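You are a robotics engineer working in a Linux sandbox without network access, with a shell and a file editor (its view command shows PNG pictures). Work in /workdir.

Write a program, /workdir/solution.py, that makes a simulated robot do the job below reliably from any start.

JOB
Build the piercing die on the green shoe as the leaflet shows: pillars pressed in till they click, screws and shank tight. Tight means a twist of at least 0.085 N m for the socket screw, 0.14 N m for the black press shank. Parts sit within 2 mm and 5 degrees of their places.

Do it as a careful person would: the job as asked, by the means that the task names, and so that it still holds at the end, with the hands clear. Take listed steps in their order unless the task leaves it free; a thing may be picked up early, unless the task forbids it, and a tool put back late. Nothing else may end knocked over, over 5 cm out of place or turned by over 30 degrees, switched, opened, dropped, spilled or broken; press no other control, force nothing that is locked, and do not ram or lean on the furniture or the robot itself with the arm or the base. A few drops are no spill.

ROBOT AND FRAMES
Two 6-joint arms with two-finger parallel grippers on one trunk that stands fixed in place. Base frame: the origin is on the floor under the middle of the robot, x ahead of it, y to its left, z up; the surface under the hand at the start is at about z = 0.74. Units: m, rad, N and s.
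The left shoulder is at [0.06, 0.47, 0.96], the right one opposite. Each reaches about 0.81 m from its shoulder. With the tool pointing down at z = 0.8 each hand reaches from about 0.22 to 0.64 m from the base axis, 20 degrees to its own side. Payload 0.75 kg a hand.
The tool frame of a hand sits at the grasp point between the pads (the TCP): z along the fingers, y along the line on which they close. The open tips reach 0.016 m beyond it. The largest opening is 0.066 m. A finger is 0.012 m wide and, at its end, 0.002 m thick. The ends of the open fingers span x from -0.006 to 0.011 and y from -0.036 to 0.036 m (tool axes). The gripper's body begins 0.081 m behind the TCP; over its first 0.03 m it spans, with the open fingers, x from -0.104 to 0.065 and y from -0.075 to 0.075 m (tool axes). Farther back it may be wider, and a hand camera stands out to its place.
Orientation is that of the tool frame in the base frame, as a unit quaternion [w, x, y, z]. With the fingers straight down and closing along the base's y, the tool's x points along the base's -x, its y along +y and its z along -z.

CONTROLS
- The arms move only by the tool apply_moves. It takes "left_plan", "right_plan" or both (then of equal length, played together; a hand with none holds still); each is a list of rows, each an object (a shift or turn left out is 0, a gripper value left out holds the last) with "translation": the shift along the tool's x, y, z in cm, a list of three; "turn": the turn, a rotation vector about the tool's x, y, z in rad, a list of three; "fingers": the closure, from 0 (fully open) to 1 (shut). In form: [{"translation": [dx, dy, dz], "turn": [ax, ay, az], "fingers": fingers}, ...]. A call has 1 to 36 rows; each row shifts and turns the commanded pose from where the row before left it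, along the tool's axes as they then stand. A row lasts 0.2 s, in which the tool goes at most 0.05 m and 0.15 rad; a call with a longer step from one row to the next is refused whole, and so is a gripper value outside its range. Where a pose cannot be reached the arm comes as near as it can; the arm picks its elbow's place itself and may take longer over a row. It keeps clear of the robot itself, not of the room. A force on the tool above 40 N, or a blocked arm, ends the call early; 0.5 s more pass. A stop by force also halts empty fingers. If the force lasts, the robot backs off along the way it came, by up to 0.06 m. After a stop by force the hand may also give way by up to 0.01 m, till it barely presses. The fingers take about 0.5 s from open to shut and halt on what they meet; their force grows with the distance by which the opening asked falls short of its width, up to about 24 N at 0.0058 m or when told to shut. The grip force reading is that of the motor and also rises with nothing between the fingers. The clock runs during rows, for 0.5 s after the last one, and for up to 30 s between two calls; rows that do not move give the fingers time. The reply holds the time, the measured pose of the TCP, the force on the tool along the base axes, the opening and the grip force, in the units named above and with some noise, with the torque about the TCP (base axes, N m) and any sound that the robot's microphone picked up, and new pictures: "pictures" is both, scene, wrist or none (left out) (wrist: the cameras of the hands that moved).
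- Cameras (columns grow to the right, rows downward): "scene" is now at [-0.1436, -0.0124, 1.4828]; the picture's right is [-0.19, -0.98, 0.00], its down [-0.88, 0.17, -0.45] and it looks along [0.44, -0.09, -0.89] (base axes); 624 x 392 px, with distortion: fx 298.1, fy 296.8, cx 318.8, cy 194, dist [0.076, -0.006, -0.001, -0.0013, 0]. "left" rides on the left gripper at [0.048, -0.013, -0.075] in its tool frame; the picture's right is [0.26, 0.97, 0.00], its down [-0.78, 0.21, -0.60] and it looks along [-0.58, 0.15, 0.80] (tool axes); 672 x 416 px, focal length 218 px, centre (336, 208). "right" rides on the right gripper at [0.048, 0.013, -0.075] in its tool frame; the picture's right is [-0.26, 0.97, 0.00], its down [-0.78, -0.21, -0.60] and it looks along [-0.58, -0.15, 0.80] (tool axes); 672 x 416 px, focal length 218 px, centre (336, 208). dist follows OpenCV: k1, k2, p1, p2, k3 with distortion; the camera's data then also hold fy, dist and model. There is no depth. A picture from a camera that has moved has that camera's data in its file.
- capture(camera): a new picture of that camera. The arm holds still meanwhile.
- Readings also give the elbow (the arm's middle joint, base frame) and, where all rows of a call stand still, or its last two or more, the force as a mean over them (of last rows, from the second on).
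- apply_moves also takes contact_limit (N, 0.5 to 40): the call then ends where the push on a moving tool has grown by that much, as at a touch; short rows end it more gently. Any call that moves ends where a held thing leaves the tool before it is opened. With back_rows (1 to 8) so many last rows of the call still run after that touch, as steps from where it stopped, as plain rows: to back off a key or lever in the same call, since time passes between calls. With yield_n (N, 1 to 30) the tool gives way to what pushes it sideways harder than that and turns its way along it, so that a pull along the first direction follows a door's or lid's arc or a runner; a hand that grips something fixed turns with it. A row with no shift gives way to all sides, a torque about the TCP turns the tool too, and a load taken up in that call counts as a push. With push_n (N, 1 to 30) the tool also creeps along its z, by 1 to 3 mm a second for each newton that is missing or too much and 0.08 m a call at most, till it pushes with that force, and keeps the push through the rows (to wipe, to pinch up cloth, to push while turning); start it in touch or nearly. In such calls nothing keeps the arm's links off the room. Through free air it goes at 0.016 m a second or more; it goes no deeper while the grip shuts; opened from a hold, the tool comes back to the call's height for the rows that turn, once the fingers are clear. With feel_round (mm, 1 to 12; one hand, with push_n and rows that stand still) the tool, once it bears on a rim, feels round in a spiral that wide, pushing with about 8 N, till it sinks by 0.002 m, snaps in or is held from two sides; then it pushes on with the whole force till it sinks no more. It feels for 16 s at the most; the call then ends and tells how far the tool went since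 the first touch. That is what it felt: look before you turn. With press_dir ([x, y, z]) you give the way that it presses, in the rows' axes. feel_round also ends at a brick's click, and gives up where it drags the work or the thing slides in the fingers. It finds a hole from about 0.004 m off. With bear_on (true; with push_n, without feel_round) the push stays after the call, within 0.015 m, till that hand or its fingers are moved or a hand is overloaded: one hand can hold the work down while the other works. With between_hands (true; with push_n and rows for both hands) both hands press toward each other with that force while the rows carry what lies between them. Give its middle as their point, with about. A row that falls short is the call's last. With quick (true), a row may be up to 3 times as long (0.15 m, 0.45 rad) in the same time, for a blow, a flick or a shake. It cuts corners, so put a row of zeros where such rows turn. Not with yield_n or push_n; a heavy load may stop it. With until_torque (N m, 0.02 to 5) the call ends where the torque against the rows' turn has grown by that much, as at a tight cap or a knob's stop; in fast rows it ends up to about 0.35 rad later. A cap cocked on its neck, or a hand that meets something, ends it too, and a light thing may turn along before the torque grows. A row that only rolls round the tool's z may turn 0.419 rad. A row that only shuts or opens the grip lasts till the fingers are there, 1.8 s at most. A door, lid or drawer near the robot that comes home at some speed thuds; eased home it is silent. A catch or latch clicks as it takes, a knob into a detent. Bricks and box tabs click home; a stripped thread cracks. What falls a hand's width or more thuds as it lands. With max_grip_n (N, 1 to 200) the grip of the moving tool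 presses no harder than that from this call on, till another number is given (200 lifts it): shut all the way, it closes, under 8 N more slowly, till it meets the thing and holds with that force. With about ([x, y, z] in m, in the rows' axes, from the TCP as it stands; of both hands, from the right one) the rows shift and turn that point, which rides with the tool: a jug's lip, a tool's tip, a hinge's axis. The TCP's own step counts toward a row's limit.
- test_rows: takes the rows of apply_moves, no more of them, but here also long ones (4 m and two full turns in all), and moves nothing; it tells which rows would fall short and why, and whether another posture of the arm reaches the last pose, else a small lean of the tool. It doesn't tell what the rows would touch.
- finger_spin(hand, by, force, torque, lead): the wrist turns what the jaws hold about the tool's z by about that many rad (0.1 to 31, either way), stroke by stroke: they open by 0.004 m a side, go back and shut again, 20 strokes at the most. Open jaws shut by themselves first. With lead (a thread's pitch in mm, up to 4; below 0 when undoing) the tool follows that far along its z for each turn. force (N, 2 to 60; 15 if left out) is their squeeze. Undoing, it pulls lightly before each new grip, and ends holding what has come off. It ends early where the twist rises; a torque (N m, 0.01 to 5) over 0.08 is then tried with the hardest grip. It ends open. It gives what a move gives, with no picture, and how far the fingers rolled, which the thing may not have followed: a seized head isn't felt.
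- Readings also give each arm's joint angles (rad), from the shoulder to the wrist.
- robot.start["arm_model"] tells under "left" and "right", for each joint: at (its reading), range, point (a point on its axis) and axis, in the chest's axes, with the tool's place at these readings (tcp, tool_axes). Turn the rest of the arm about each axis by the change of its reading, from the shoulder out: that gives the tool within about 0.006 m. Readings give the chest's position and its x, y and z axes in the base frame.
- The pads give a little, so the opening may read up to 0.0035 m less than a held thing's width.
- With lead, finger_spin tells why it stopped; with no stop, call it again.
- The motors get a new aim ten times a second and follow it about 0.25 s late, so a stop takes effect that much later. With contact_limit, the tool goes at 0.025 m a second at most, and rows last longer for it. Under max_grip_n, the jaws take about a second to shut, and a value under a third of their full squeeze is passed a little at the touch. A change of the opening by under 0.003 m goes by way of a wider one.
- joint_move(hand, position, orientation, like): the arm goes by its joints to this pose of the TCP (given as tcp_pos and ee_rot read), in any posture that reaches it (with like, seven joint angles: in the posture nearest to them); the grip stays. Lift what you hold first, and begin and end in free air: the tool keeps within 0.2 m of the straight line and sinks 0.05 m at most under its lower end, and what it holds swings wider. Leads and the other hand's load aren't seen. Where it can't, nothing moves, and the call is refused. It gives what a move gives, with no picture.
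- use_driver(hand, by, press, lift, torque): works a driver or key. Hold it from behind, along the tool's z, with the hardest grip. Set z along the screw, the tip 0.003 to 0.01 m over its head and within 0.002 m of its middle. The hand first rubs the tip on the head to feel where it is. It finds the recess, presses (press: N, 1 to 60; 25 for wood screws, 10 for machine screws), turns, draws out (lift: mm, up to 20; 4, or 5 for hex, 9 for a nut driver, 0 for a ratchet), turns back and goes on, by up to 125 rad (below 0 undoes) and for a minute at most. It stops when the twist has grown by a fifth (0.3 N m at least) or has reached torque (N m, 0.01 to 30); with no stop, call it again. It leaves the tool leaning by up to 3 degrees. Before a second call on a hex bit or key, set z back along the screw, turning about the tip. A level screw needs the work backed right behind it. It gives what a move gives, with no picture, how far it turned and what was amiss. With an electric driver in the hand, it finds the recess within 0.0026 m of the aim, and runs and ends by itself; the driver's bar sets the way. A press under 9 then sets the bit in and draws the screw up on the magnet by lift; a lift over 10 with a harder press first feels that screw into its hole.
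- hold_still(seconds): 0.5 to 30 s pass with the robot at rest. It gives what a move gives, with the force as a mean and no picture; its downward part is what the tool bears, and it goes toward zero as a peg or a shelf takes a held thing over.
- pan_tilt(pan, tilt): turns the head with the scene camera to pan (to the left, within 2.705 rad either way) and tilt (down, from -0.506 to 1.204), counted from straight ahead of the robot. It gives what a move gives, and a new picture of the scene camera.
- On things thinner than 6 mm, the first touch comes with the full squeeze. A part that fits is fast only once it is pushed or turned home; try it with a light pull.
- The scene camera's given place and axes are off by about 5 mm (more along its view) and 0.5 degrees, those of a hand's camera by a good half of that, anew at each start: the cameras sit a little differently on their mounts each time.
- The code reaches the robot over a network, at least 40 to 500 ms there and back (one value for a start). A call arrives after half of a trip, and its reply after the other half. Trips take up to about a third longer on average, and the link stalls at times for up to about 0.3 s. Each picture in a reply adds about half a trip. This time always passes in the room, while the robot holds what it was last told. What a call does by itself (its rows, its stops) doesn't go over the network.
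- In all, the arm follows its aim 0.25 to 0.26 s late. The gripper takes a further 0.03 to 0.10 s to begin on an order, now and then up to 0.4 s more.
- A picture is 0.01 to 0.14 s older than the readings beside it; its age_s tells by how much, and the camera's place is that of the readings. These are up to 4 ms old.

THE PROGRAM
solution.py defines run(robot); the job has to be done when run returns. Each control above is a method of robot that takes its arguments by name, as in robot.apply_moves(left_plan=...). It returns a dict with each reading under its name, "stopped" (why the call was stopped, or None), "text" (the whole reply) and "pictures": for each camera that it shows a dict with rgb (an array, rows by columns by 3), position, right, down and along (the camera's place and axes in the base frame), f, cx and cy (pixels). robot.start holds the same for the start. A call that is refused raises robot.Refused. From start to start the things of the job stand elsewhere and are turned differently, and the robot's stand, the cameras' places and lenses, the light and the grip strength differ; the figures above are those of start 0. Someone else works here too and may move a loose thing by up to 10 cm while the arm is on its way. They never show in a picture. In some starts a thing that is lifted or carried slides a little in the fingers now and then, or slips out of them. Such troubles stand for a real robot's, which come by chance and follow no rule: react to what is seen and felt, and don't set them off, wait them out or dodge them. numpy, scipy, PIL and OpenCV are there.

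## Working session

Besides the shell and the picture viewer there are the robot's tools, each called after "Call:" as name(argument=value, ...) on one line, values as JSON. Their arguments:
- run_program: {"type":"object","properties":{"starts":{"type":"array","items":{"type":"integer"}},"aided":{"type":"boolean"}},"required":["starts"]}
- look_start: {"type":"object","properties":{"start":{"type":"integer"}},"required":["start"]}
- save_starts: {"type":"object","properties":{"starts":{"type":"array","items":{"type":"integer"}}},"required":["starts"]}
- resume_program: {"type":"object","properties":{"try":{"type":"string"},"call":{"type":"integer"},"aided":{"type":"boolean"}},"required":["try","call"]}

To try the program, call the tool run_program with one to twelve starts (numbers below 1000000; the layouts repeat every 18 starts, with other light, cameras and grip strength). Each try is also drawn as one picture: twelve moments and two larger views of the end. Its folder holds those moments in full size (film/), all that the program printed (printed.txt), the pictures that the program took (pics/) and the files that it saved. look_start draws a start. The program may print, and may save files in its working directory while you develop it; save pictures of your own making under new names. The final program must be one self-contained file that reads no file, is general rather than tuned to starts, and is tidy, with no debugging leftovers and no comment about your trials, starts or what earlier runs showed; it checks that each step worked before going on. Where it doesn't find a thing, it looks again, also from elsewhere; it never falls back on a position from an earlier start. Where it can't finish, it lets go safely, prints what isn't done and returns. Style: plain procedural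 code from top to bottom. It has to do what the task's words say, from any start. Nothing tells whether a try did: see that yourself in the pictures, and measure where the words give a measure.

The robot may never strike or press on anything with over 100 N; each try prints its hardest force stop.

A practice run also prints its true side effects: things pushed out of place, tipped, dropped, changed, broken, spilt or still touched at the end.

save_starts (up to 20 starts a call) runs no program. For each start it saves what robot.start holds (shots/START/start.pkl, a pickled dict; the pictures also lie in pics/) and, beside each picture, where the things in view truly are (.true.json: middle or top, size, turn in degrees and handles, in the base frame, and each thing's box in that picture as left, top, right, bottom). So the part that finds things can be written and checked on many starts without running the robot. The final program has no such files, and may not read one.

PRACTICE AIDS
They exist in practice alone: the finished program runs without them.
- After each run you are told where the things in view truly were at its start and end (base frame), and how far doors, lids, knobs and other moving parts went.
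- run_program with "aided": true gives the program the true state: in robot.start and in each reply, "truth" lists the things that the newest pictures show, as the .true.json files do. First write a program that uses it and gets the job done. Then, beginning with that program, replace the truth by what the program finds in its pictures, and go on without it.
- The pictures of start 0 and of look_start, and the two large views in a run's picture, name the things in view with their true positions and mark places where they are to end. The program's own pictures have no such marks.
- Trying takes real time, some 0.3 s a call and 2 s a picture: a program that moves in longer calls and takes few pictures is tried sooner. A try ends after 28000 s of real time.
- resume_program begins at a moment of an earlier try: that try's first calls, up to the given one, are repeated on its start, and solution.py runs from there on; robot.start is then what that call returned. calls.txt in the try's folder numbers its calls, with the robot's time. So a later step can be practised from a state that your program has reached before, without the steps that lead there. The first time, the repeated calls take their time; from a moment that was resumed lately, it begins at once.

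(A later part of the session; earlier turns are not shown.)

```bash
cd /workdir; cat src/h_carry.py src/i_job.py
```

```text
# ---------------------------------------------------------------- carrying a part

def holds(hand, name):
    return abs(arms[hand]["opening"] - (GRIPS[kind_of(name)][2] - 1) * MM) < 0.003


def withdraw(hand, opening, step):
    """Open the fingers and step back."""
    stay(hand, relax=True)
    arms[hand]["held"] = None
    move(hand, tool_now(hand) @ step, 0.4, touching=True, fingers=opening)
    reset_command(hand, tool_now(hand))


def draw_out(hand, S):
    """Lift the held part clear of its place S; where it binds, stir it loose."""
    name = arms[hand]["held"]
    clear, line = S[2, 3] + entry_at(name, S) + 0.01, tool_now(hand)
    for _ in range(9):
        before = things[name]["T"][2, 3]
        if before > clear:
            return
        step = min(clear + 0.008 - before, 0.025)
        move(hand, raised(line, tool_now(hand)[2, 3] + step - line[2, 3]), 0.35, touching=True)
        if things[name]["T"][2, 3] < before + 0.3 * step:
            stir(hand, things[name]["T"], 0.001, -0.005, 1)
    raise Trouble(name + " does not come free")


def pick_up(way):
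    name, hand, thing = way["name"], way["hand"], things[way["name"]]
    park(but=hand)
    thing["T"] = thing["T"] @ about_z(way["spins"][0])
    travel(hand, thing["T"] @ way["grasp"] @ stand_off(name), opening_for(name))
    if not refit(look(hand), thing, spread_of(3, 0.7, 0.3, 2, thing["T"])):
        raise Missing(name + " is no longer where it was")
    G, thing["home"] = thing["T"] @ way["grasp"], thing["T"]
    settle(hand, G @ stand_off(name), 3 * MM)
    move(hand, G, 0.4, relax=True)
    if settle(hand, G, 1 * MM) < 4 * MM:
        stay(hand, fingers=0)
    if not holds(hand, name):
        withdraw(hand, opening_for(name), stand_off(name))
        raise Missing(name + " did not come between the fingers")
    arms[hand].update(held=name, grip=inv(tool_now(hand)) @ thing["T"])
    draw_out(hand, thing["home"])
    refit_held(look(hand))


def feed(hand, S, entry):
    """Lower the held part to S, stirring it wherever it catches. Returns how high above S it stays."""
    name, grip = arms[hand]["held"], arms[hand]["grip"]
    thing, slender = things[name], kind_of(name) in SLENDER

    def height():
        return thing["T"][2, 3] - S[2, 3]

    move(hand, raised(S, entry + 0.004) @ inv(grip), 0.3)
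    gap, out = max(height() - entry, 0), S[:2, 3] - SHOULDER[hand][:2]
    swing = out * gap * (SHOULDER[hand][2] - thing["T"][2, 3]) / (out @ out)
    trim(hand, pose((*swing, 0)) @ S)
    dip(hand, max(height() - entry, 0) + 0.003)
    caught, stirs, line = height() > entry - 0.002, 0, None
    while height() > 0.0012 and stirs < (2 if slender else 4) + (not caught):
        if caught:
            stirs += 1
            reach = 0.001 + stirs * (0.0005 if slender else 0.001)
            press = 0.0025 + 0.0015 * stirs * (line is not None)
            stir(hand, thing["T"] if height() < entry - 0.003 else S, reach, press, 1 + stirs + (not slender))
        before = height()
        if before < entry - 0.005:
            line = tool_now(hand) if line is None else line
            step = min(before + 0.002, 0.008 if slender else 0.012)
            move(hand, raised(line, tool_now(hand)[2, 3] - step - line[2, 3]), 0.25, touching=True)
        else:
            step = min(before + 0.002, 0.004)
            dip(hand, step)
        caught = before - height() < 0.4 * min(step, before)
        stirs *= before - height() < 0.005
    return height()


def press_home(hand):
    """Press the held pillar until it clicks."""
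    thing = things[arms[hand]["held"]]
    for depth in (0.008, 0.012, 0.016, 0.02, 0.02):
        if thing.get("clicked"):
            break
        dip(hand, depth)
        if depth > 0.015 and not thing.get("clicked"):
            stir(hand, thing["T"], 0.002, 0.012, 2)
    return thing.get("clicked", False)


def set_down(hand, target, on_die):
    """Put the held part at a target, given on the die or on the table, let go and see where it is."""
    name = arms[hand]["held"]
    thing = things[name]

    def place():
        return things["shoe"]["T"] @ target if on_die else target

    for aside in np.array([0, 1.3, -1.3, 0, 2.6, -2.6]) * MM * (kind_of(name) in SLENDER):
        entry = entry_at(name, place())
        hover = raised(place(), entry + 0.02) @ inv(arms[hand]["grip"])
        if strain(hand, hover) + crowding(*hand_points(hand, hover, arms[hand]["opening"]), [name]) > BLOCKED:
            raise Trouble(name + " has turned too far in the fingers")
        travel(hand, hover)
        view = look(hand)
        refit_held(view)
        if on_die:
            refit_die(view)
        aim = pose(aside * np.cross(hover[:3, 1], (0, 0, 1))) @ place()
        if feed(hand, aim, entry) < 0.003 and (kind_of(name) != "pillar" or not on_die or press_home(hand)):
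            break
        draw_out(hand, place())
    else:
        raise Trouble(name + " does not go in")
    withdraw(hand, opening_for(name), stand_off(name))
    thing["T"], view = place(), look(hand)
    if on_die:
        refit_die(view)
        thing["T"] = place()
    if not refit(view, thing, spread_of(0.7 if on_die else 2, 4 if on_die else 0.7, 1, 1, thing["T"])):
        raise Missing(name + " is not seen where it was put")


def put_back():
    for hand, arm in arms.items():
        if arm["held"]:
            set_down(hand, things[arm["held"]]["home"], False)


def look_for(name, places, again):
    """Find a part anew: at the places where it may have stayed, else anywhere on the table."""
    views, thing = survey(again), things.pop(name)
    move_die(locate(views, die(), things["shoe"]["T"], spread_of(3, 0.5, 0.2, 1.5))[0])
    found = [locate(views, thing, T, spread_of(3, 3, 2, 3, T), 5) for T in places]
    thing["T"], score = max(found, key=lambda entry: entry[1])
    try:
        if score < 0.62:
            find(views, [name])
            thing["T"] = things[name]["T"]
    finally:
        things[name] = thing


def off_seat(name, seat):
    """How far a part is above its seat on the die; infinite where it is not over that seat."""
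    error = inv(things["shoe"]["T"] @ seat) @ things[name]["T"]
    askew = 0 if "sections" in things[name] else abs(error[1, 0])
    if np.hypot(*error[:2, 3]) > 0.002 or error[2, 2] < np.cos(3.5 * DEG) or askew > 0.04 or error[2, 3] < -0.003:
        return np.inf
    return error[2, 3] if kind_of(name) != "pillar" or things[name].get("clicked") else np.inf


def best_way(name, target):
    """The way to carry a part to a target on the die: directly where that suits a hand, else by a spare spot."""
    here = stances(name, things[name]["T"])
    goal = None if target is None else stances(name, things["shoe"]["T"] @ target)
    way = dict(transfer(name, here, goal or {}), target=target, on_die=True)
    if way["cost"] > 14:
        other = detour(name, here, goal)
        if other["cost"] + 6 < way["cost"]:
            way = dict(other, on_die=False)
    if way["cost"] == np.inf:
        raise Missing("no hand can get at " + name)
    return way


def bring(name, seat=None, early=0.0):
    """Bring a part to its seat on the die, letting go of it early above that; with no seat, to a spare spot."""
    places, lost = [things[name]["T"]], 0
    for _ in range(9):
        try:
            if lost:
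                look_for(name, places, lost - 1)
                lost = 0
            put_back()
            if seat is not None and off_seat(name, seat) < 0.0018 + early * (kind_of(name) in THREADS):
                return
            way = best_way(name, None if seat is None else raised(seat, early))
            target = way["target"] @ about_z(way["spins"][1])
            places = [things[name]["T"], things["shoe"]["T"] @ target if way["on_die"] else target]
            pick_up(way)
            set_down(way["hand"], target, way["on_die"])
            if seat is None:
                return
        except Trouble as trouble:
            print(trouble)
            lost += bool(lost) or isinstance(trouble, Missing)
    raise Trouble(name + " could not be put in its place")


# ---------------------------------------------------------------- screwing

# Pitch and depth of the grip on the head (mm), and the twist to be read at the wrist (N m), friction included.
THREADS = {"screw": (1.0, 5, 0.16), "shank": (1.25, 12, 0.28)}
STROKE = 2.6


def roll(hand, angle, press=0.0, **options):
    """Turn the last joint alone, to an angle counted the way that tightens."""
    q, end = sunk(hand, arms[hand]["q"], press), -SIDE[hand] * angle
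    angles = np.linspace(q[5], end, int(abs(end - q[5]) / 0.4) + 2)
    return follow({hand: [np.r_[q[:5], a] for a in angles]}, touching=True, **options)


def rolled(hand):
    return -SIDE[hand] * arms[hand]["q"][5]


def centre_on(hand, point):
    """Bring the middle between the fingertips to a point, from above."""
    def tips():
        return carry(tool_now(hand), (0, 0, 0.016))

    if tips()[2] < point[2] - 0.0012:
        move(hand, raised(tool_now(hand), 0.004), touching=True)
    for _ in range(2):
        if tips()[2] > point[2] + 0.0006:
            dip(hand, tips()[2] - point[2])
        if np.hypot(*(point - tips())[:2]) > 0.001:
            follow({hand: [wrist_step(hand, tips(), point - tips())]}, touching=True)


def tighten(hand, name, tight):
    """Turn on in steps, bearing down so that the pads stay on the head. Returns whether the twist was reached."""
    stay(hand, fingers=0)
    twists = [0.0]
    while holds(hand, name) and rolled(hand) < STROKE:
        met = twists[-1] > 0.55 * tight
        twists.append(roll(hand, min(rolled(hand) + (0.22 if met else 0.6), STROKE + 0.2), 0.003 * met)[hand + "_wrist_torque"][2])
        if min(twists[-2:]) >= tight or min(twists[-4:]) > 0.72 * tight:
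            return True
    return False


def screw_down(name, seat):
    """Turn a part that stands in its thread down to its seat and tighten it. Returns whether that worked."""
    thing, (pitch, depth, tight) = things[name], THREADS[kind_of(name)]
    opening = (GRIPS[kind_of(name)][2] + 8) * MM

    def tips(height):
        return carry(things["shoe"]["T"] @ seat, (0, 0, thing["size"][2] - depth * MM + height))

    def upright(hand, height):
        return tool_pose(tips(height + 0.016), bearing(hand, tips(0)) + STROKE, 0)

    hand = min(HANDS, key=lambda hand: np.linalg.norm(wrist_of(hand, upright(hand, 0))))
    above, misses, done = off_seat(name, seat), 0, False
    park(but=hand)
    travel(hand, upright(hand, above + depth * MM + 0.02), opening)
    refit_die(look(hand))
    move(hand, upright(hand, above + 0.002), 0.3)
    while not done and misses < 2 and above > -4 * pitch * MM:
        centre_on(hand, tips(max(above - 0.002, 0)))
        if above > 1.2 * pitch * MM:
            above *= roll(hand, STROKE, fingers=0)[hand + "_wrist_torque"][2] < 0.72 * tight
        else:
            done = tighten(hand, name, tight)
        misses = 0 if holds(hand, name) else misses + 1
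        above -= pitch * MM * (rolled(hand) + STROKE) / (2 * np.pi)
        if not done:
            roll(hand, -STROKE, fingers=opening)
    withdraw(hand, opening, stand_off(name))
    view = look(hand)
    refit_die(view)
    thing["T"] = things["shoe"]["T"] @ seat
    if not refit(view, thing, spread_of(0.5, 3, 0.7, 0.01)) and not done:
        raise Missing(name + " is not in its thread")
    return done and off_seat(name, seat) < 0.002


# ---------------------------------------------------------------- sliding the die

WORK_X = 0.345      # with the shoe this near, a hand can stand upright over each of its threads
SHARES = np.linspace(0, 1, 7)


def loose_parts():
    return [name for names in SMALL_PARTS for name in names if "seat" not in things[name]]


def lane(start, end):
    """Points that the shoe passes through between two shifts."""
    body = carry(things["shoe"]["T"], body_points(things["shoe"]))
    return np.vstack([body + shift for shift in np.linspace(start, end, 11)])


def work_shift():
    """The shift that brings the shoe into good reach of both arms, with a free way there and straight back."""
    x, y = things["shoe"]["T"][:2, 3]

    def cost(shift):
        points = np.vstack([lane(0, shift), lane(shift, shift * (0.1, 1, 0))]) + [0, 0, 0.016]
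        tight = crowding(points, np.full(len(points), 0.015), loose_parts() + ["shoe", "dowel 1", "dowel 2"])
        return tight + 30 * max(abs(y + shift[1]) - 0.04, 0) + 10 * abs(shift[1])

    return min((np.array([WORK_X - x, aside, 0]) for aside in np.linspace(-0.025, 0.025, 11)), key=cost)


def handhold(hand, point, depth, opening, shift, leans):
    """The tool's pose at a point of the die that suits a hand best all along the die's way."""
    ignore = loose_parts() + [name for name, thing in things.items() if "seat" in thing]
    point = carry(things["shoe"]["T"], np.array(point) * MM)

    def cost(T):
        poses = [pose(share * shift) @ T for share in SHARES]
        return max(strain(hand, P) + crowding(*hand_points(hand, P, opening), ignore) for P in poses) + 8 * (1 + T[2, 2])

    return min((grasp_pose(point, bearing(hand, point) * share, lean * DEG, depth)
                for lean in leans for share in (0.3, 0.6, 0.8, 1)), key=cost)


def slide_die(handholds, shift, gap):
    """Move both hands by a shift, the die following them after a gap; then see where it has got to."""
    count = int(np.linalg.norm(shift) / 0.003) + 1
    for shares in np.array_split(np.arange(1, count + 1) / count, count // 15 + 1):
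        paths = {hand: [inverse(hand, pose(share * shift) @ T) for share in shares] for hand, T in handholds.items()}
        if follow(paths, touching=True)["cut"] or not gap and min(arm["opening"] for arm in arms.values()) < 0.003:
            break
    moved = np.mean([(tool_now(hand) - T)[:3, 3] for hand, T in handholds.items()], 0)
    move_die(pose(moved * max(1 - gap / np.linalg.norm(moved), 0)) @ things["shoe"]["T"])
    for hand in HANDS:
        withdraw(hand, 0 if gap else 0.026, pose((0, 0, -0.06)))
    views = [view_in(stay(hand, fingers=OPEN, pictures="wrist"), hand) for hand in HANDS]
    if not all([refit_die(view, 4, 2) for view in views]):
        move_die(locate(survey(0), die(), things["shoe"]["T"], spread_of(15, 0.5, 0.2, 6))[0])


def dowel_holds(shift):
    return {hand: handhold(hand, (x, y, 36), 0.005, 0.026, shift, range(30, 61, 5)) for hand, (x, y) in zip(HANDS, DOWELS)}


def in_the_way(shift):
    """The loose parts that the shoe or the hands would come near while drawing it."""
    hands = np.vstack([hand_points(hand, pose(share * shift) @ T, 0.026)[0]
                       for hand, T in dowel_holds(shift).items() for share in SHARES])
    start, passed, found = lane(0, 0 * shift), lane(0, shift), []
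    for name in loose_parts():
        gap = distance(things[name], passed).min()
        if gap < 0.015 or gap < min(0.03, distance(things[name], start).min() - 0.003) or distance(things[name], hands).min() < 0.012:
            found.append(name)
    return sorted(found, key=lambda name: -things[name]["size"][2])


def draw_near():
    """Clear the shoe's lane and draw the shoe toward the robot by its two dowels."""
    shift = work_shift()
    goal = things["shoe"]["T"][:3, 3] + shift
    for _ in range(8):
        blocking = in_the_way(shift)
        if blocking:
            bring(blocking[0])
            continue
        handholds = dowel_holds(shift)
        for hand, T in handholds.items():
            travel(hand, T @ pose((0, 0, -0.045)), 0.026)
            before = things["shoe"]["T"]
            refit_die(look(hand), 2.5, 1)
            handholds[hand] = T = things["shoe"]["T"] @ inv(before) @ T
            move(hand, T, 0.4, relax=True)
            settle(hand, T, 1.5 * MM)
            stay(hand, fingers=0)
        slide_die(handholds, shift, 0)
        shift = goal - things["shoe"]["T"][:3, 3]
        if np.linalg.norm(shift) < 0.015:
            return
    raise Trouble("the shoe could not be drawn near")


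def push_back(home):
    """Push the die straight back to where the shoe stood, with the shut fingers against its near face."""
    for _ in range(4):
        way = (home - things["shoe"]["T"])[0, 3]
        if way < 0.025:
            break
        shift = np.array([way + 0.003, 0, 0])
        handholds = {hand: handhold(hand, (-80 * SIDE[hand], -62, 12), 0, 0, shift, range(15, 61, 5)) for hand in HANDS}
        for hand, T in handholds.items():
            travel(hand, T @ pose((0, 0, -0.03)), 0)
            move(hand, T, 0.4, relax=True)
            settle(hand, T, 2 * MM)
        slide_die(handholds, shift, 0.01)
    if np.linalg.norm((home - things["shoe"]["T"])[:3, 3]) > 0.045:
        raise Trouble("the die does not go back to its place")


# ---------------------------------------------------------------- the job

# The leaflet's steps: the kind of part, its seat on the shoe, and how far above that the fingers let go of it (mm).
STEPS = ([("die plate", (0, 0, 22), 0), ("stripper", (0, 0, 33), 0)]
         + [("screw", (x, y, 15), 6) for x, y in SCREW_HOLES]
         + [("pillar", (x, y, 5.5), 0) for x, y in PILLAR_HOLES[::-1]]
         + [("spring", (x, y, 27), 0) for x, y in PILLAR_HOLES]
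         + [("punch plate", (0, 0, 73), 0)]
         + [("punch", (x, y, 34), 7) for x, y in PUNCH_HOLES[::-1]]
         + [("blue plate", (0, 0, 88), 0), ("shank", (0, 0, 88.5), 8)])


def start_up(robot):
    link["robot"] = robot
    things.clear()
    add_thing("base", pose((-0.006, 0, TABLE)))
    for hand in HANDS:
        arms[hand] = dict(offset=np.zeros(6), mount=CAMERA[hand], held=None)
    for hand in sorted(HANDS, key=lambda hand: -SIDE[hand] * robot.start[hand + "_tcp_pos"][1]):
        reset_command(hand, PARK[hand])


def map_everything():
    stages = [map_shoe, map_table, map_plates, map_rack, map_block, map_small_parts]
    for again in range(4):
        views = survey(again)
        try:
            while stages:
                stages[0](views)
                stages.pop(0)
            return
        except Trouble as trouble:
            print(trouble)
    raise Trouble("not everything was found")


def do_step(kind, seat, early):
    """Put the handiest part of a kind on its seat, and screw it down if it has a thread."""
    seat, early = seat_at(*seat), early * MM
    names = [name for name, thing in things.items() if kind_of(name) == kind and "seat" not in thing]
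    if len(names) > 1:
        goal = stances(names[0], things["shoe"]["T"] @ raised(seat, early))
        names.sort(key=lambda name: transfer(name, stances(name, things[name]["T"]), goal)["cost"])
    for _ in range(3):
        bring(names[0], seat, early)
        if kind not in THREADS or screw_down(names[0], seat):
            join_die(names[0], seat)
            return
    raise Trouble(names[0] + " does not get tight")


def let_go():
    """Set down whatever is still held: where it came from or, failing that, right below."""
    try:
        put_back()
    except Trouble:
        for hand, arm in arms.items():
            if arm["held"]:
                foot = things[arm["held"]]["T"][2, 3]
                move(hand, raised(tool_now(hand), TABLE - foot), 0.3, touching=True, contact_limit=15)
                withdraw(hand, opening_for(arm["held"]), stand_off(arm["held"]))


def run(robot):
    steps, home = list(STEPS), None
    try:
        start_up(robot)
        map_everything()
        home = things["shoe"]["T"]
        draw_near()
        while steps:
            do_step(*steps[0])
            steps.pop(0)
    except (Trouble, robot.Refused) as trouble:
        print(f"Stopped: {trouble}. Not done: {', '.join(step[0] for step in steps)}.")
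    for ending in (let_go, lambda: home is None or push_back(home), park):
        try:
            ending()
        except (Trouble, robot.Refused) as trouble:
            print(f"Not done: {trouble}.")
    if not steps:
        print("The die is built.")
```

```bash
cd /workdir; cat harness.py ed.py seg.sh cl.py sm.py; cat vw.py; ls runs | tail -15
```

```text
"""development harness: logs, states for resuming, comparison with the truth"""
import sys,pickle,time,os,json,traceback,functools
import core as C
from core import *
np.set_printoptions(precision=1,suppress=True,linewidth=220)
S=dict(n=0,t=0,depth=0,truth=None,last=None)
TRUE={'shoe':'shoe','die plate':'die plate','stripper':'stripper','punch plate':'punch plate','blue plate':'pressure plate','screw':'screw','pillar':'pillar','spring':'spring','punch':'piercing punch','shank':'shank'}
def P(*a): print('%4d %4.0f'%(S['n'],S['t']),' '*S['depth'],*a)
class Wrap:
    def __init__(s,r): s.r=r; s.start=r.start; s.Refused=r.Refused; s.log=open('calls.pkl','wb')
    def __getattr__(s,k):
        f=getattr(s.r,k)
        def g(**kw):
            try: r=f(**kw)
            except s.Refused as e: P('REFUSED',k,e); raise
            S['n']+=1; S['t']=r['time_s']; S['last']=r
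            if r.get('pictures') and 'truth' in r: S['truth']=r['truth']
            pickle.dump((S['n'],k,kw,{a:b for a,b in r.items() if a not in('pictures','text')}),s.log); s.log.flush()
            extra=[l for l in r['text'].split('\n') if 'out of reach' not in l and not l.startswith(('left','right','time_s','chest','head pan','stops so far','stopped in','truth')) and l.strip() and 'picture' not in l[:12]]
            extra+=[l for l in r['text'].split('\n') if 'out of reach' in l]
            if r['time_s']-S.get('t_step',r['time_s'])>S.get('cap',420): raise SystemExit('step too long')
            if extra or r.get('stopped'): P('#',k,str(r.get('stopped'))[:110],str(extra)[:160])
            return r
        return g
def six(d): return np.r_[d[:3]*1e3,d[3:]/DEG]
def short(a):
    if isinstance(a,np.ndarray) and a.shape==(4,4): return str(np.round(a[:3,3]*1e3,1))
    if isinstance(a,dict) and 'grasp' in a:
        if a['cost']==np.inf: return 'NONE'
        return '%s %s c%.1f lean %.0f%s'%(a['name'],a['hand'],a['cost'],np.arctan2(a['grasp'][0,2],-a['grasp'][2,2])/DEG,'' if a.get('on_die') else ' spare')
    if isinstance(a,(dict,list)): return ''
    if isinstance(a,(float,np.floating)): return '%.1f'%(a*1e3)
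    return str(a)[:40]
def true_of(name):
    k=TRUE.get(kind_of(name)); c=centre_of(things[name])
    L=[x for x in (S['truth'] or []) if k and k in x['name']]
    if not L: return ''
    x=min(L,key=lambda x:np.linalg.norm(np.array(x['centre'])-c))
    return 'true-belief %s z%s tilt %s yaw %s'%((np.array(x['centre'])-c)*1e3,x.get('foot_top_z'),x.get('tilt_deg',x.get('tilt')),x.get('turn_deg',x.get('yaw')))
def trace(name,post=None,pre=True):
    f=getattr(C,name)
    @functools.wraps(f)
    def g(*a,**k):
        if pre: P(name,*[short(x) for x in a]); S['depth']+=1
        try: r=f(*a,**k)
        finally: S['depth']-=bool(pre)
        if post:
            o=post(r,*a,**k)
            if o: P(' =',name,o)
        return r
    setattr(C,name,g)
def name_of(thing): return next((n for n,t in things.items() if t is thing),'die')
def foot(hand):
    n=arms[hand]['held']; T=things[n]['T'] if n else tool_now(hand)@pose((0,0,.016))
    L=inv(things['shoe']['T'])@T; r=S['last']
    return '%s tilt %.1f F%s tz%.2f o%.1f'%(L[:3,3]*1e3,np.arccos(abs(T[2,2]))/DEG,np.round(r[hand+'_ft_force']),r[hand+'_wrist_torque'][2],r[hand+'_opening']*1e3)
def save(tag,**more):
    pickle.dump((arms,things,table_top,S['n'],more),open(f'state_{S["n"]}.pkl','wb')); P('== STATE',tag); S['t_step']=S['t'] or 1e9
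def install():
    of=C.refit
    def refit(view,thing,spread):
        T0=thing['T']; r=fit(view,thing,spread); n=name_of(thing)
        ok=of(view,thing,spread) if False else r['score']>0.48
        if ok: thing['T']=r['T']
        d=twist(inv(T0)@r['T']); d[:3]=(r['T']-T0)[:3,3]
        P('fit',n,'s%.2f n%d'%(r['score'],r['count']),six(d),true_of(n if n!='die' else 'shoe'))
        return ok
    C.refit=refit
    oh=C.refit_held
    def refit_held(view):
        n=arms[view['hand']]['held']; T0=things[n]['T']; sc=[]; f=C.fit
        def ff(*a): r=f(*a); sc.append('%.2f'%r['score']); return r
        C.fit=ff; oh(view); C.fit=f; d=twist(inv(T0)@things[n]['T']); d[:3]=(things[n]['T']-T0)[:3,3]
        P('held',n,*sc,six(d),true_of(n))
    C.refit_held=refit_held
    ov=C.view_in
    def view_in(reply,hand):
        v=ov(reply,hand); pickle.dump((dict(v,rgb=cv2.imencode('.png',v['rgb'])[1]),arms,things),open(f'views/{S["n"]}.pkl','wb')); return v
    C.view_in=view_in; os.makedirs('views',exist_ok=True)
    for n in 'pick_up set_down draw_out look_for survey slide_die push_back draw_near bring let_go'.split(): trace(n)
    trace('feed',lambda r,*a:'%.1f'%(r*1e3)); trace('press_home',lambda r,*a:str(r)); trace('screw_down',lambda r,*a:str(r)); trace('tighten',lambda r,*a:str(r))
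    trace('settle',lambda r,*a:'%.1f'%(r*1e3) if r>.0015 else '',False)
    trace('off_seat',lambda r,*a:'%.1f'%(r*1e3) if r<1 else '',False)
    for n in ('stir','dip','trim','centre_on'): trace(n,lambda r,hand,*a,**k:' '.join(short(x) for x in a if isinstance(x,float))+' '+foot(hand),False)
    trace('roll',lambda r,hand,*a,**k:'%.2f '%rolled(hand)+foot(hand),False)
    trace('move',lambda r,hand,*a,**k:foot(hand) if k.get('touching') and arms[hand]['held'] else '',False)
    trace('holds',lambda r,hand,n:'' if r else 'NO %.1f'%(arms[hand]['opening']*1e3),False)
    od=C.do_step
    def do_step(*step):
        k=[i for i,s in enumerate(STEPS) if s[:2]==step[:2]][0]; save(f'step {k} {step[0]}',step=k,home=S['home']); od(*step)
    C.do_step=do_step
    on=C.draw_near
    def draw_near():
        S['home']=things['shoe']['T']; save('mapped',step=-1,home=S['home'])
        for n in things: P(n,np.round(centre_of(things[n])*1e3),'' if things[n]['T'][2,2]>.9 else 'NOT UPRIGHT') if kind_of(n) in('screw','spring','shank','shoe','rack','block','leaflet') else 0
        on()
    C.draw_near=draw_near
    ol=C.let_go
    def let_go(): save('end',step=len(STEPS),home=S.get('home')); ol()
    C.let_go=let_go
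def go(robot,resume=None,until=None,ending=True):
    sys.stdout=open('out.txt','w',buffering=1); install(); w=Wrap(robot)
    try:
        if resume:
            a,t,tt,n,more=pickle.load(open('/workdir/runs/%s/state_%d.pkl'%resume,'rb')); S['n']=n; S['home']=more['home']
            for k in t: t[k].update(KINDS[kind_of(k)])
            link['robot']=w; arms.update(a); things.update(t); table_top.update(tt)
            try:
                if more['step']<0: C.draw_near()
                for step in STEPS[max(more['step'],0):until]: C.do_step(*step)
            except Trouble as e: P('TROUBLE',e)
            if until is not None and until<len(STEPS): save('until',step=until,home=S['home'])
            elif ending: C.let_go(); C.push_back(S['home']); C.park()
        else: C.run(w)
    except BaseException: traceback.print_exc(file=sys.stdout)
    P('END cpu %.0f'%time.process_time())
def sub(f,a,b):
    s=open(f).read(); assert s.count(a)==1,(f,a,s.count(a)); open(f,'w').write(s.replace(a,b))
def between(f,a,b,new):
    s=open(f).read(); i=s.index(a); j=s.index(b,i) if b else len(s); open(f,'w').write(s[:i]+new+s[j:])
A,B,Cc,D,E,F,G,H,I=['/workdir/src/'+x+'.py' for x in('a_head','b_arm','c_parts','d_see','e_map','f_plan','g_hands','h_carry','i_job')]
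seg () 
{ 
    awk -v a=$2 -v b=$3 '($1+0>=a && $1+0<=b)||($1+0==0&&f){print} {f=($1+0>=a&&$1+0<=b)}' runs/$1/out.txt | sed 's/  */ /g; s/true-belief/tb/; s/\[ /[/g' | cut -c1-${4:-135}
}
import pickle,sys,numpy as np
def calls(run):
    f=open(f'/workdir/runs/{run}/calls.pkl','rb'); out={}
    while True:
        try: n,k,kw,r=pickle.load(f)
        except EOFError: return out
        out[n]=(k,kw,r)
if __name__=='__main__':
    np.set_printoptions(precision=3,suppress=True,linewidth=200)
    c=calls(sys.argv[1]); h=sys.argv[2]
    for n in range(int(sys.argv[3]),int(sys.argv[4])+1):
        k,kw,r=c[n]; print(n,k[:5],{a:(len(b) if isinstance(b,list) else b) for a,b in kw.items()},round(r['time_s'],1),r['stopped'],r[h+'_tcp_pos'],np.delete(r[h+'_joint angles'],2),np.round(r[h+'_ft_force']))
import sys,glob,re
for d in sorted(glob.glob(f'runs/{sys.argv[1]}_start*')):
    L=open(d+'/out.txt').read().split('\n'); out=[]; last=''
    for l in L:
        m=re.match(r'\s*(\d+)\s+(\d+)\s+(.*)',l)
        if m and '== STATE' in l: last=m.group(3)[9:]; out.append('%s@%s'%(last.replace('step ','').split()[0],m.group(2))) if '-t' in sys.argv else 0
        elif m and (m.group(3).startswith(('#','REFUSED','TROUBLE')) and 'snap' not in l): out.append('[%s %s %s]'%(m.group(1),last,m.group(3)[:130]))
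        elif not m and l.strip() and not l.startswith(' '): out.append('[%s: %s]'%(last,l[:70]))
        elif m and 'END' in l: out.append(l.strip())
    print(d[5:],' '.join(out))
"""vw.py run:call[:name] ... crops round a thing (default: held part's foot) with and without the model's edges"""
from dev import *
import os
def load_view(run,n):
    v,a,t=pickle.load(open(f'runs/{run}/views/{n}.pkl','rb')); v['rgb']=cv2.imdecode(v['rgb'],1); arms.update(a); things.clear(); things.update(t); return v
if __name__=='__main__':
    ims=[]; half=int(os.environ.get('H',55)); sc=int(os.environ.get('S',4))
    for a in sys.argv[1:]:
        run,n,*name=a.split(':'); v=load_view(run,n); name=name[0].replace('_',' ') if name else arms[v['hand']]['held']
        p=project(v,carry(inv(camera_of(v)),centre_of(things[name]))); x,y=np.clip(p,half,[672-half,416-half]).astype(int)
        raw=cv2.resize(v['rgb'][...,::-1],None,fx=sc,fy=sc,interpolation=cv2.INTER_CUBIC)
        for im in (raw,overlay(v,None,sc))[:int(os.environ.get('O',2))]: ims.append(im[(y-half)*sc:(y+half)*sc,(x-half)*sc:(x+half)*sc])
    if os.path.exists('v/a.png'): os.remove('v/a.png')
    cv2.imwrite('v/a.png',grid(ims,min(len(ims),int(os.environ.get('N',4)))))
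029_start7
030_start13
030_start7
031_start36
031_start37
031_start39
031_start41
031_start43
031_start44
031_start45
031_start46
031_start49
031_start50
031_start52
031_start58
```

```bash
cd /workdir; python sm.py 031 -t | cut -c1-700; . seg.sh; seg 031_start43 150 260 150 | head -90
```

```text
031_start36 mapped@116 [84 mapped # apply_moves stopped in row 7 (right hand): the force on the tool passed its limit at 40 N (the readings are from after the []] [113 mapped REFUSED joint_move it found no way there; nothing moved] [mapped: Stopped: it found no way there; nothing moved. Not done: die plate, st] end@327 138  392  END cpu 86
031_start37 mapped@122 [100 mapped REFUSED joint_move it found no way there; nothing moved] [mapped: Stopped: it found no way there; nothing moved. Not done: die plate, st] end@315 122  381  END cpu 80
031_start39 mapped@116 0@269 1@322 2@368 3@564 4@731 5@804 6@848 7@903 8@966 9@1024 [step 9 punch: Traceback (most recent call last):] [step 9 punch: SystemExit: step too long] 639 1444  END cpu 247
031_start41 mapped@127 [75 mapped REFUSED joint_move it found no way there; nothing moved] [mapped: Stopped: it found no way there; nothing moved. Not done: die plate, st] end@269 99  347  END cpu 74
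031_start43 mapped@115 0@232 1@279 2@318 [190 step 2 screw # apply_moves stopped in row 1 (left hand): the held thing left the tool; the commanded pose is now the measured one []] [step 2 screw: Stopped: screw 2 is not in its thread. Not done: screw, screw, pillar,] end@514 220  573  END cpu 101
031_start44 mapped@113 0@245 1@293 2@334 [225 step 2 screw # apply_moves stopped in row 5 (left hand): the held thing left the tool; the commanded pose is now the measured one []] [step 2 screw: screw 2 slipped out of the fingers] [261 step 2 screw # apply_moves stopped in row 5 (left hand): the held thing left the tool; the commanded pose is now the measured one []] [step 2 screw: screw 2 slipped out of the fingers] [step 2 screw: Traceback (most recent call last):] [step 2 screw: SystemExit: step too long] 278  758  END cpu 114
031_start45 mapped@123 0@302 1@373 2@422 3@664 4@837 5@937 6@995 7@1084 8@1144 9@1191 [step 9 punch: Traceback (most recent call last):] [step 9 punch: SystemExit: step too long] 655 1614  END cpu 237
031_start46 mapped@116 0@378 1@427 2@459 3@613 4@780 5@846 6@891 7@966 8@1029 9@1073 [step 9 punch: Traceback (most recent call last):] [step 9 punch: SystemExit: step too long] 654 1507  END cpu 252
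031_start49 mapped@121 [58 mapped # apply_moves stopped in row 8 (right hand): the force on the tool passed its limit at 40 N (the readings are from after the []] 0@284 1@336 2@382 3@559 4@728 5@801 6@848 7@912 8@974 9@1033 [step 9 punch: Traceback (most recent call last):] [step 9 punch: SystemExit: step too long] 591 1454  END cpu 214
031_start50 mapped@122 0@396 [143 step 0 die plate # apply_moves stopped in row 6 (left hand): the held thing left the tool; the commanded pose is now the measured one []] [step 0 die plate: die plate slipped out of the fingers] 1@602 2@648 [317 step 2 screw # apply_moves stopped in row 3 (left hand): the held thing left the tool; the commanded pose is now the measured one []] [343 step 2 screw # apply_moves stopped in row 10 (left hand): the held thing left the tool; the commanded pose is now the measured one []] [373 step 2 screw # apply_moves stopped in row 2 (left hand): the held thing left the tool; the commanded pose is now the measured one []] [step 2 screw: Stopped: screw 1 does not 
031_start52 mapped@119 [119 mapped REFUSED joint_move it found no way there; nothing moved] [mapped: Stopped: it found no way there; nothing moved. Not done: die plate, st] end@361 146  436  END cpu 94
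031_start58 mapped@113 0@246 1@296 2@336 [step 2 screw: Stopped: screw 2 is not in its thread. Not done: screw, screw, pillar,] end@530 [230 end # apply_moves None ['left hand out of reach, approached as far as the arm can: row 6 (row 6: the arm would meet the other arm; sho] [233 end # apply_moves None ['left hand out of reach, approached as far as the arm can: row 3 (row 3: the arm would meet the other arm; sho] [236 end # apply_moves None ['left hand out of reach, approached as far as the arm can: row 2 (row 2: the arm would meet the other arm; sho] [end: Not done: the way of the left arm is blocked.] 242  564  END cpu 97
 150 419 = dip 4.0 [-60.2 20.7 46.3] tilt 0.7 F[-3. 4. 2.] tz0.02 o18.2
 151 420 = centre_on [-57.5 21.5 45.8] tilt 0.1 F[-1. -0. 4.] tz-0.05 o18.2
 152 423 = roll 2.58 [-57.8 21.3 44.9] tilt 0.1 F[-2. 2. 4.] tz0.05 o8.9
 153 428 = roll -2.59 [-57.8 21.3 44.1] tilt 0.2 F[-3. 2. 2.] tz0.01 o17.8
 156 430 = centre_on [-57.4 21.3 48.9] tilt 0.2 F[-1. 0. -7.] tz-0.01 o17.8
 157 434 = roll 2.58 [-57.5 21.2 48.9] tilt 0.3 F[-1. 0. -4.] tz0.08 o8.5
 158 438 = roll -2.59 [-57.1 22.5 50.5] tilt 0.0 F[4. -5. -4.] tz-0.01 o17.8
 159 439 = dip 3.7 [-58.2 21.8 45.4] tilt 0.5 F[-4. 7. 3.] tz-0.05 o17.8
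 161 441 = centre_on [-58. 20.9 44.6] tilt 0.6 F[-8. 10. 1.] tz0.00 o17.8
 162 445 = roll 2.59 [-57.8 20.7 44. ] tilt 0.6 F[-10. 9. 0.] tz0.04 o8.6
 163 449 = roll -2.59 [-57.7 21. 43.8] tilt 0.6 F[-5. 4. 0.] tz-0.02 o18.8
 164 450 = centre_on [-57.5 21.1 46.1] tilt 0.8 F[-2. 2. -7.] tz0.02 o18.8
 165 454 = roll 2.58 [-57.7 22.1 47.6] tilt 0.6 F[0. -2. -5.] tz0.00 o8.2
 166 458 = roll -2.60 [-56.9 22.7 49.3] tilt 0.5 F[1. -2. -4.] tz0.04 o18.4
 167 459 = dip 4.2 [-58.1 22.2 44.6] tilt 0.8 F[-4. 6. 3.] tz-0.01 o18.4
 168 460 = centre_on [-57.6 21.5 44.2] tilt 0.9 F[-5. 6. 2.] tz-0.05 o18.4
 169 464 = roll 2.58 [-57.8 21.7 43.7] tilt 0.9 F[-0. -1. 4.] tz0.10 o8.3
 170 468 = roll -2.60 [-58.4 21.5 43.5] tilt 1.1 F[-8. 9. 2.] tz0.09 o18.6
 172 470 = centre_on [-57.7 22. 43.6] tilt 0.9 F[-1. 2. 4.] tz0.00 o18.6
 173 474 = roll 2.59 [-57.6 22.1 43.5] tilt 0.8 F[1. -3. 6.] tz-0.04 o8.7
 174 478 = roll -2.60 [-57.2 23. 43.5] tilt 0.6 F[1. -1. 7.] tz-0.11 o18.7
 176 480 = centre_on [-57.1 22.7 43.5] tilt 0.7 F[2. -2. 3.] tz-0.01 o18.4
 177 483 = roll 2.58 [-57.3 22.5 43.6] tilt 0.8 F[2. -2. 5.] tz-0.02 o8.5
 178 488 = roll -2.60 [-58.3 22.7 43.4] tilt 1.0 F[-4. 6. 6.] tz-0.01 o18.6
 180 489 = centre_on [-58.1 22.5 43.3] tilt 1.0 F[2. -0. 3.] tz-0.02 o18.1
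 180 489 tighten left screw 2 160.0
 182 492 = roll -2.00 [-57.8 21.6 43.7] tilt 1.1 F[2. -2. 5.] tz0.05 o8.5
 183 493 = roll -1.41 [-57.7 21.6 43.6] tilt 1.0 F[4. -5. 5.] tz0.06 o8.5
 184 494 = roll -0.83 [-57.8 21.7 43.6] tilt 1.0 F[2. -4. 4.] tz0.08 o8.4
 185 495 = roll -0.24 [-57.7 21.6 43.6] tilt 1.0 F[-3. 2. 3.] tz0.19 o9.1
 186 496 = roll -0.04 [-57.8 21.6 43.6] tilt 1.1 F[-6. 6. 4.] tz0.05 o9.1
 187 498 = roll 0.55 [-58.4 21.5 43.5] tilt 1.2 F[1. -3. 8.] tz0.08 o8.1
 188 499 = roll 1.13 [-59. 22.2 43.4] tilt 1.2 F[3. -5. 10.] tz0.08 o8.4
 189 500 = roll 1.72 [-60.6 25.6 43.6] tilt 1.0 F[1. 7. 1.] tz0.04 o7.7
 190 501 # apply_moves stopped in row 1 (left hand): the held thing left the tool; the commanded pose is now the measured one []
 190 501 = roll 1.73 [-61.9 27.7 43.7] tilt 1.1 F[-5. 6. -2.] tz0.02 o0.3
 190 501 = holds NO 0.3
 190 501 = tighten False
 190 501 = holds NO 0.3
 191 504 = roll -2.58 [-51. 13.4 43.8] tilt 1.6 F[-8. -5. -0.] tz-0.19 o16.7
 193 506 = centre_on [-51. 13.7 43.8] tilt 1.9 F[-12. 6. 2.] tz0.06 o17.0
 193 506 tighten left screw 2 160.0
 194 507 = holds NO 0.0
 194 507 = tighten False
 194 507 = holds NO 0.0
 195 508 = roll -2.60 [-50.7 14.6 43.9] tilt 1.6 F[-3. 1. 1.] tz0.05 o17.8
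 199 514 fit die s0.63 n237 [8.2 1.1 0.1 -0.1 -0. -3.4] tb [3.6 -7.8 11. ] z[0.74, 0.784] tilt 0 yaw -94.0
 199 514 fit screw 2 s0.00 n0 [0. 0. 0. 0. 0. 0.] tb [-5.2 -9.4 0.1] z[0.755, 0.789] tilt 0 yaw 158.0
Stopped: screw 2 is not in its thread. Not done: screw, screw, pillar, pillar, spring, spring, punch plate, punch, punch, punch, punch, blue plate, sh
 199 514 == STATE end
 199 514 let_go
 199 514 push_back [403.4 52.6 740. ]
 202 526 = settle 1.7
 206 539 = settle 1.7
 206 539 slide_die [0. 0. 0.] 10.0
 216 557 fit die s0.82 n403 [-0.3 -8.6 0.2 0. -0. -3.1] tb [-4.9 -9.9 11. ] z[0.74, 0.784] tilt 0 yaw -97.0
 216 557 fit die s0.85 n512 [0.5 -0. 0.4 0. -0. -0.2] tb [-4.6 -1.3 11. ] z[0.74, 0.784] tilt 0 yaw -97.0
 220 573 END cpu 101
```

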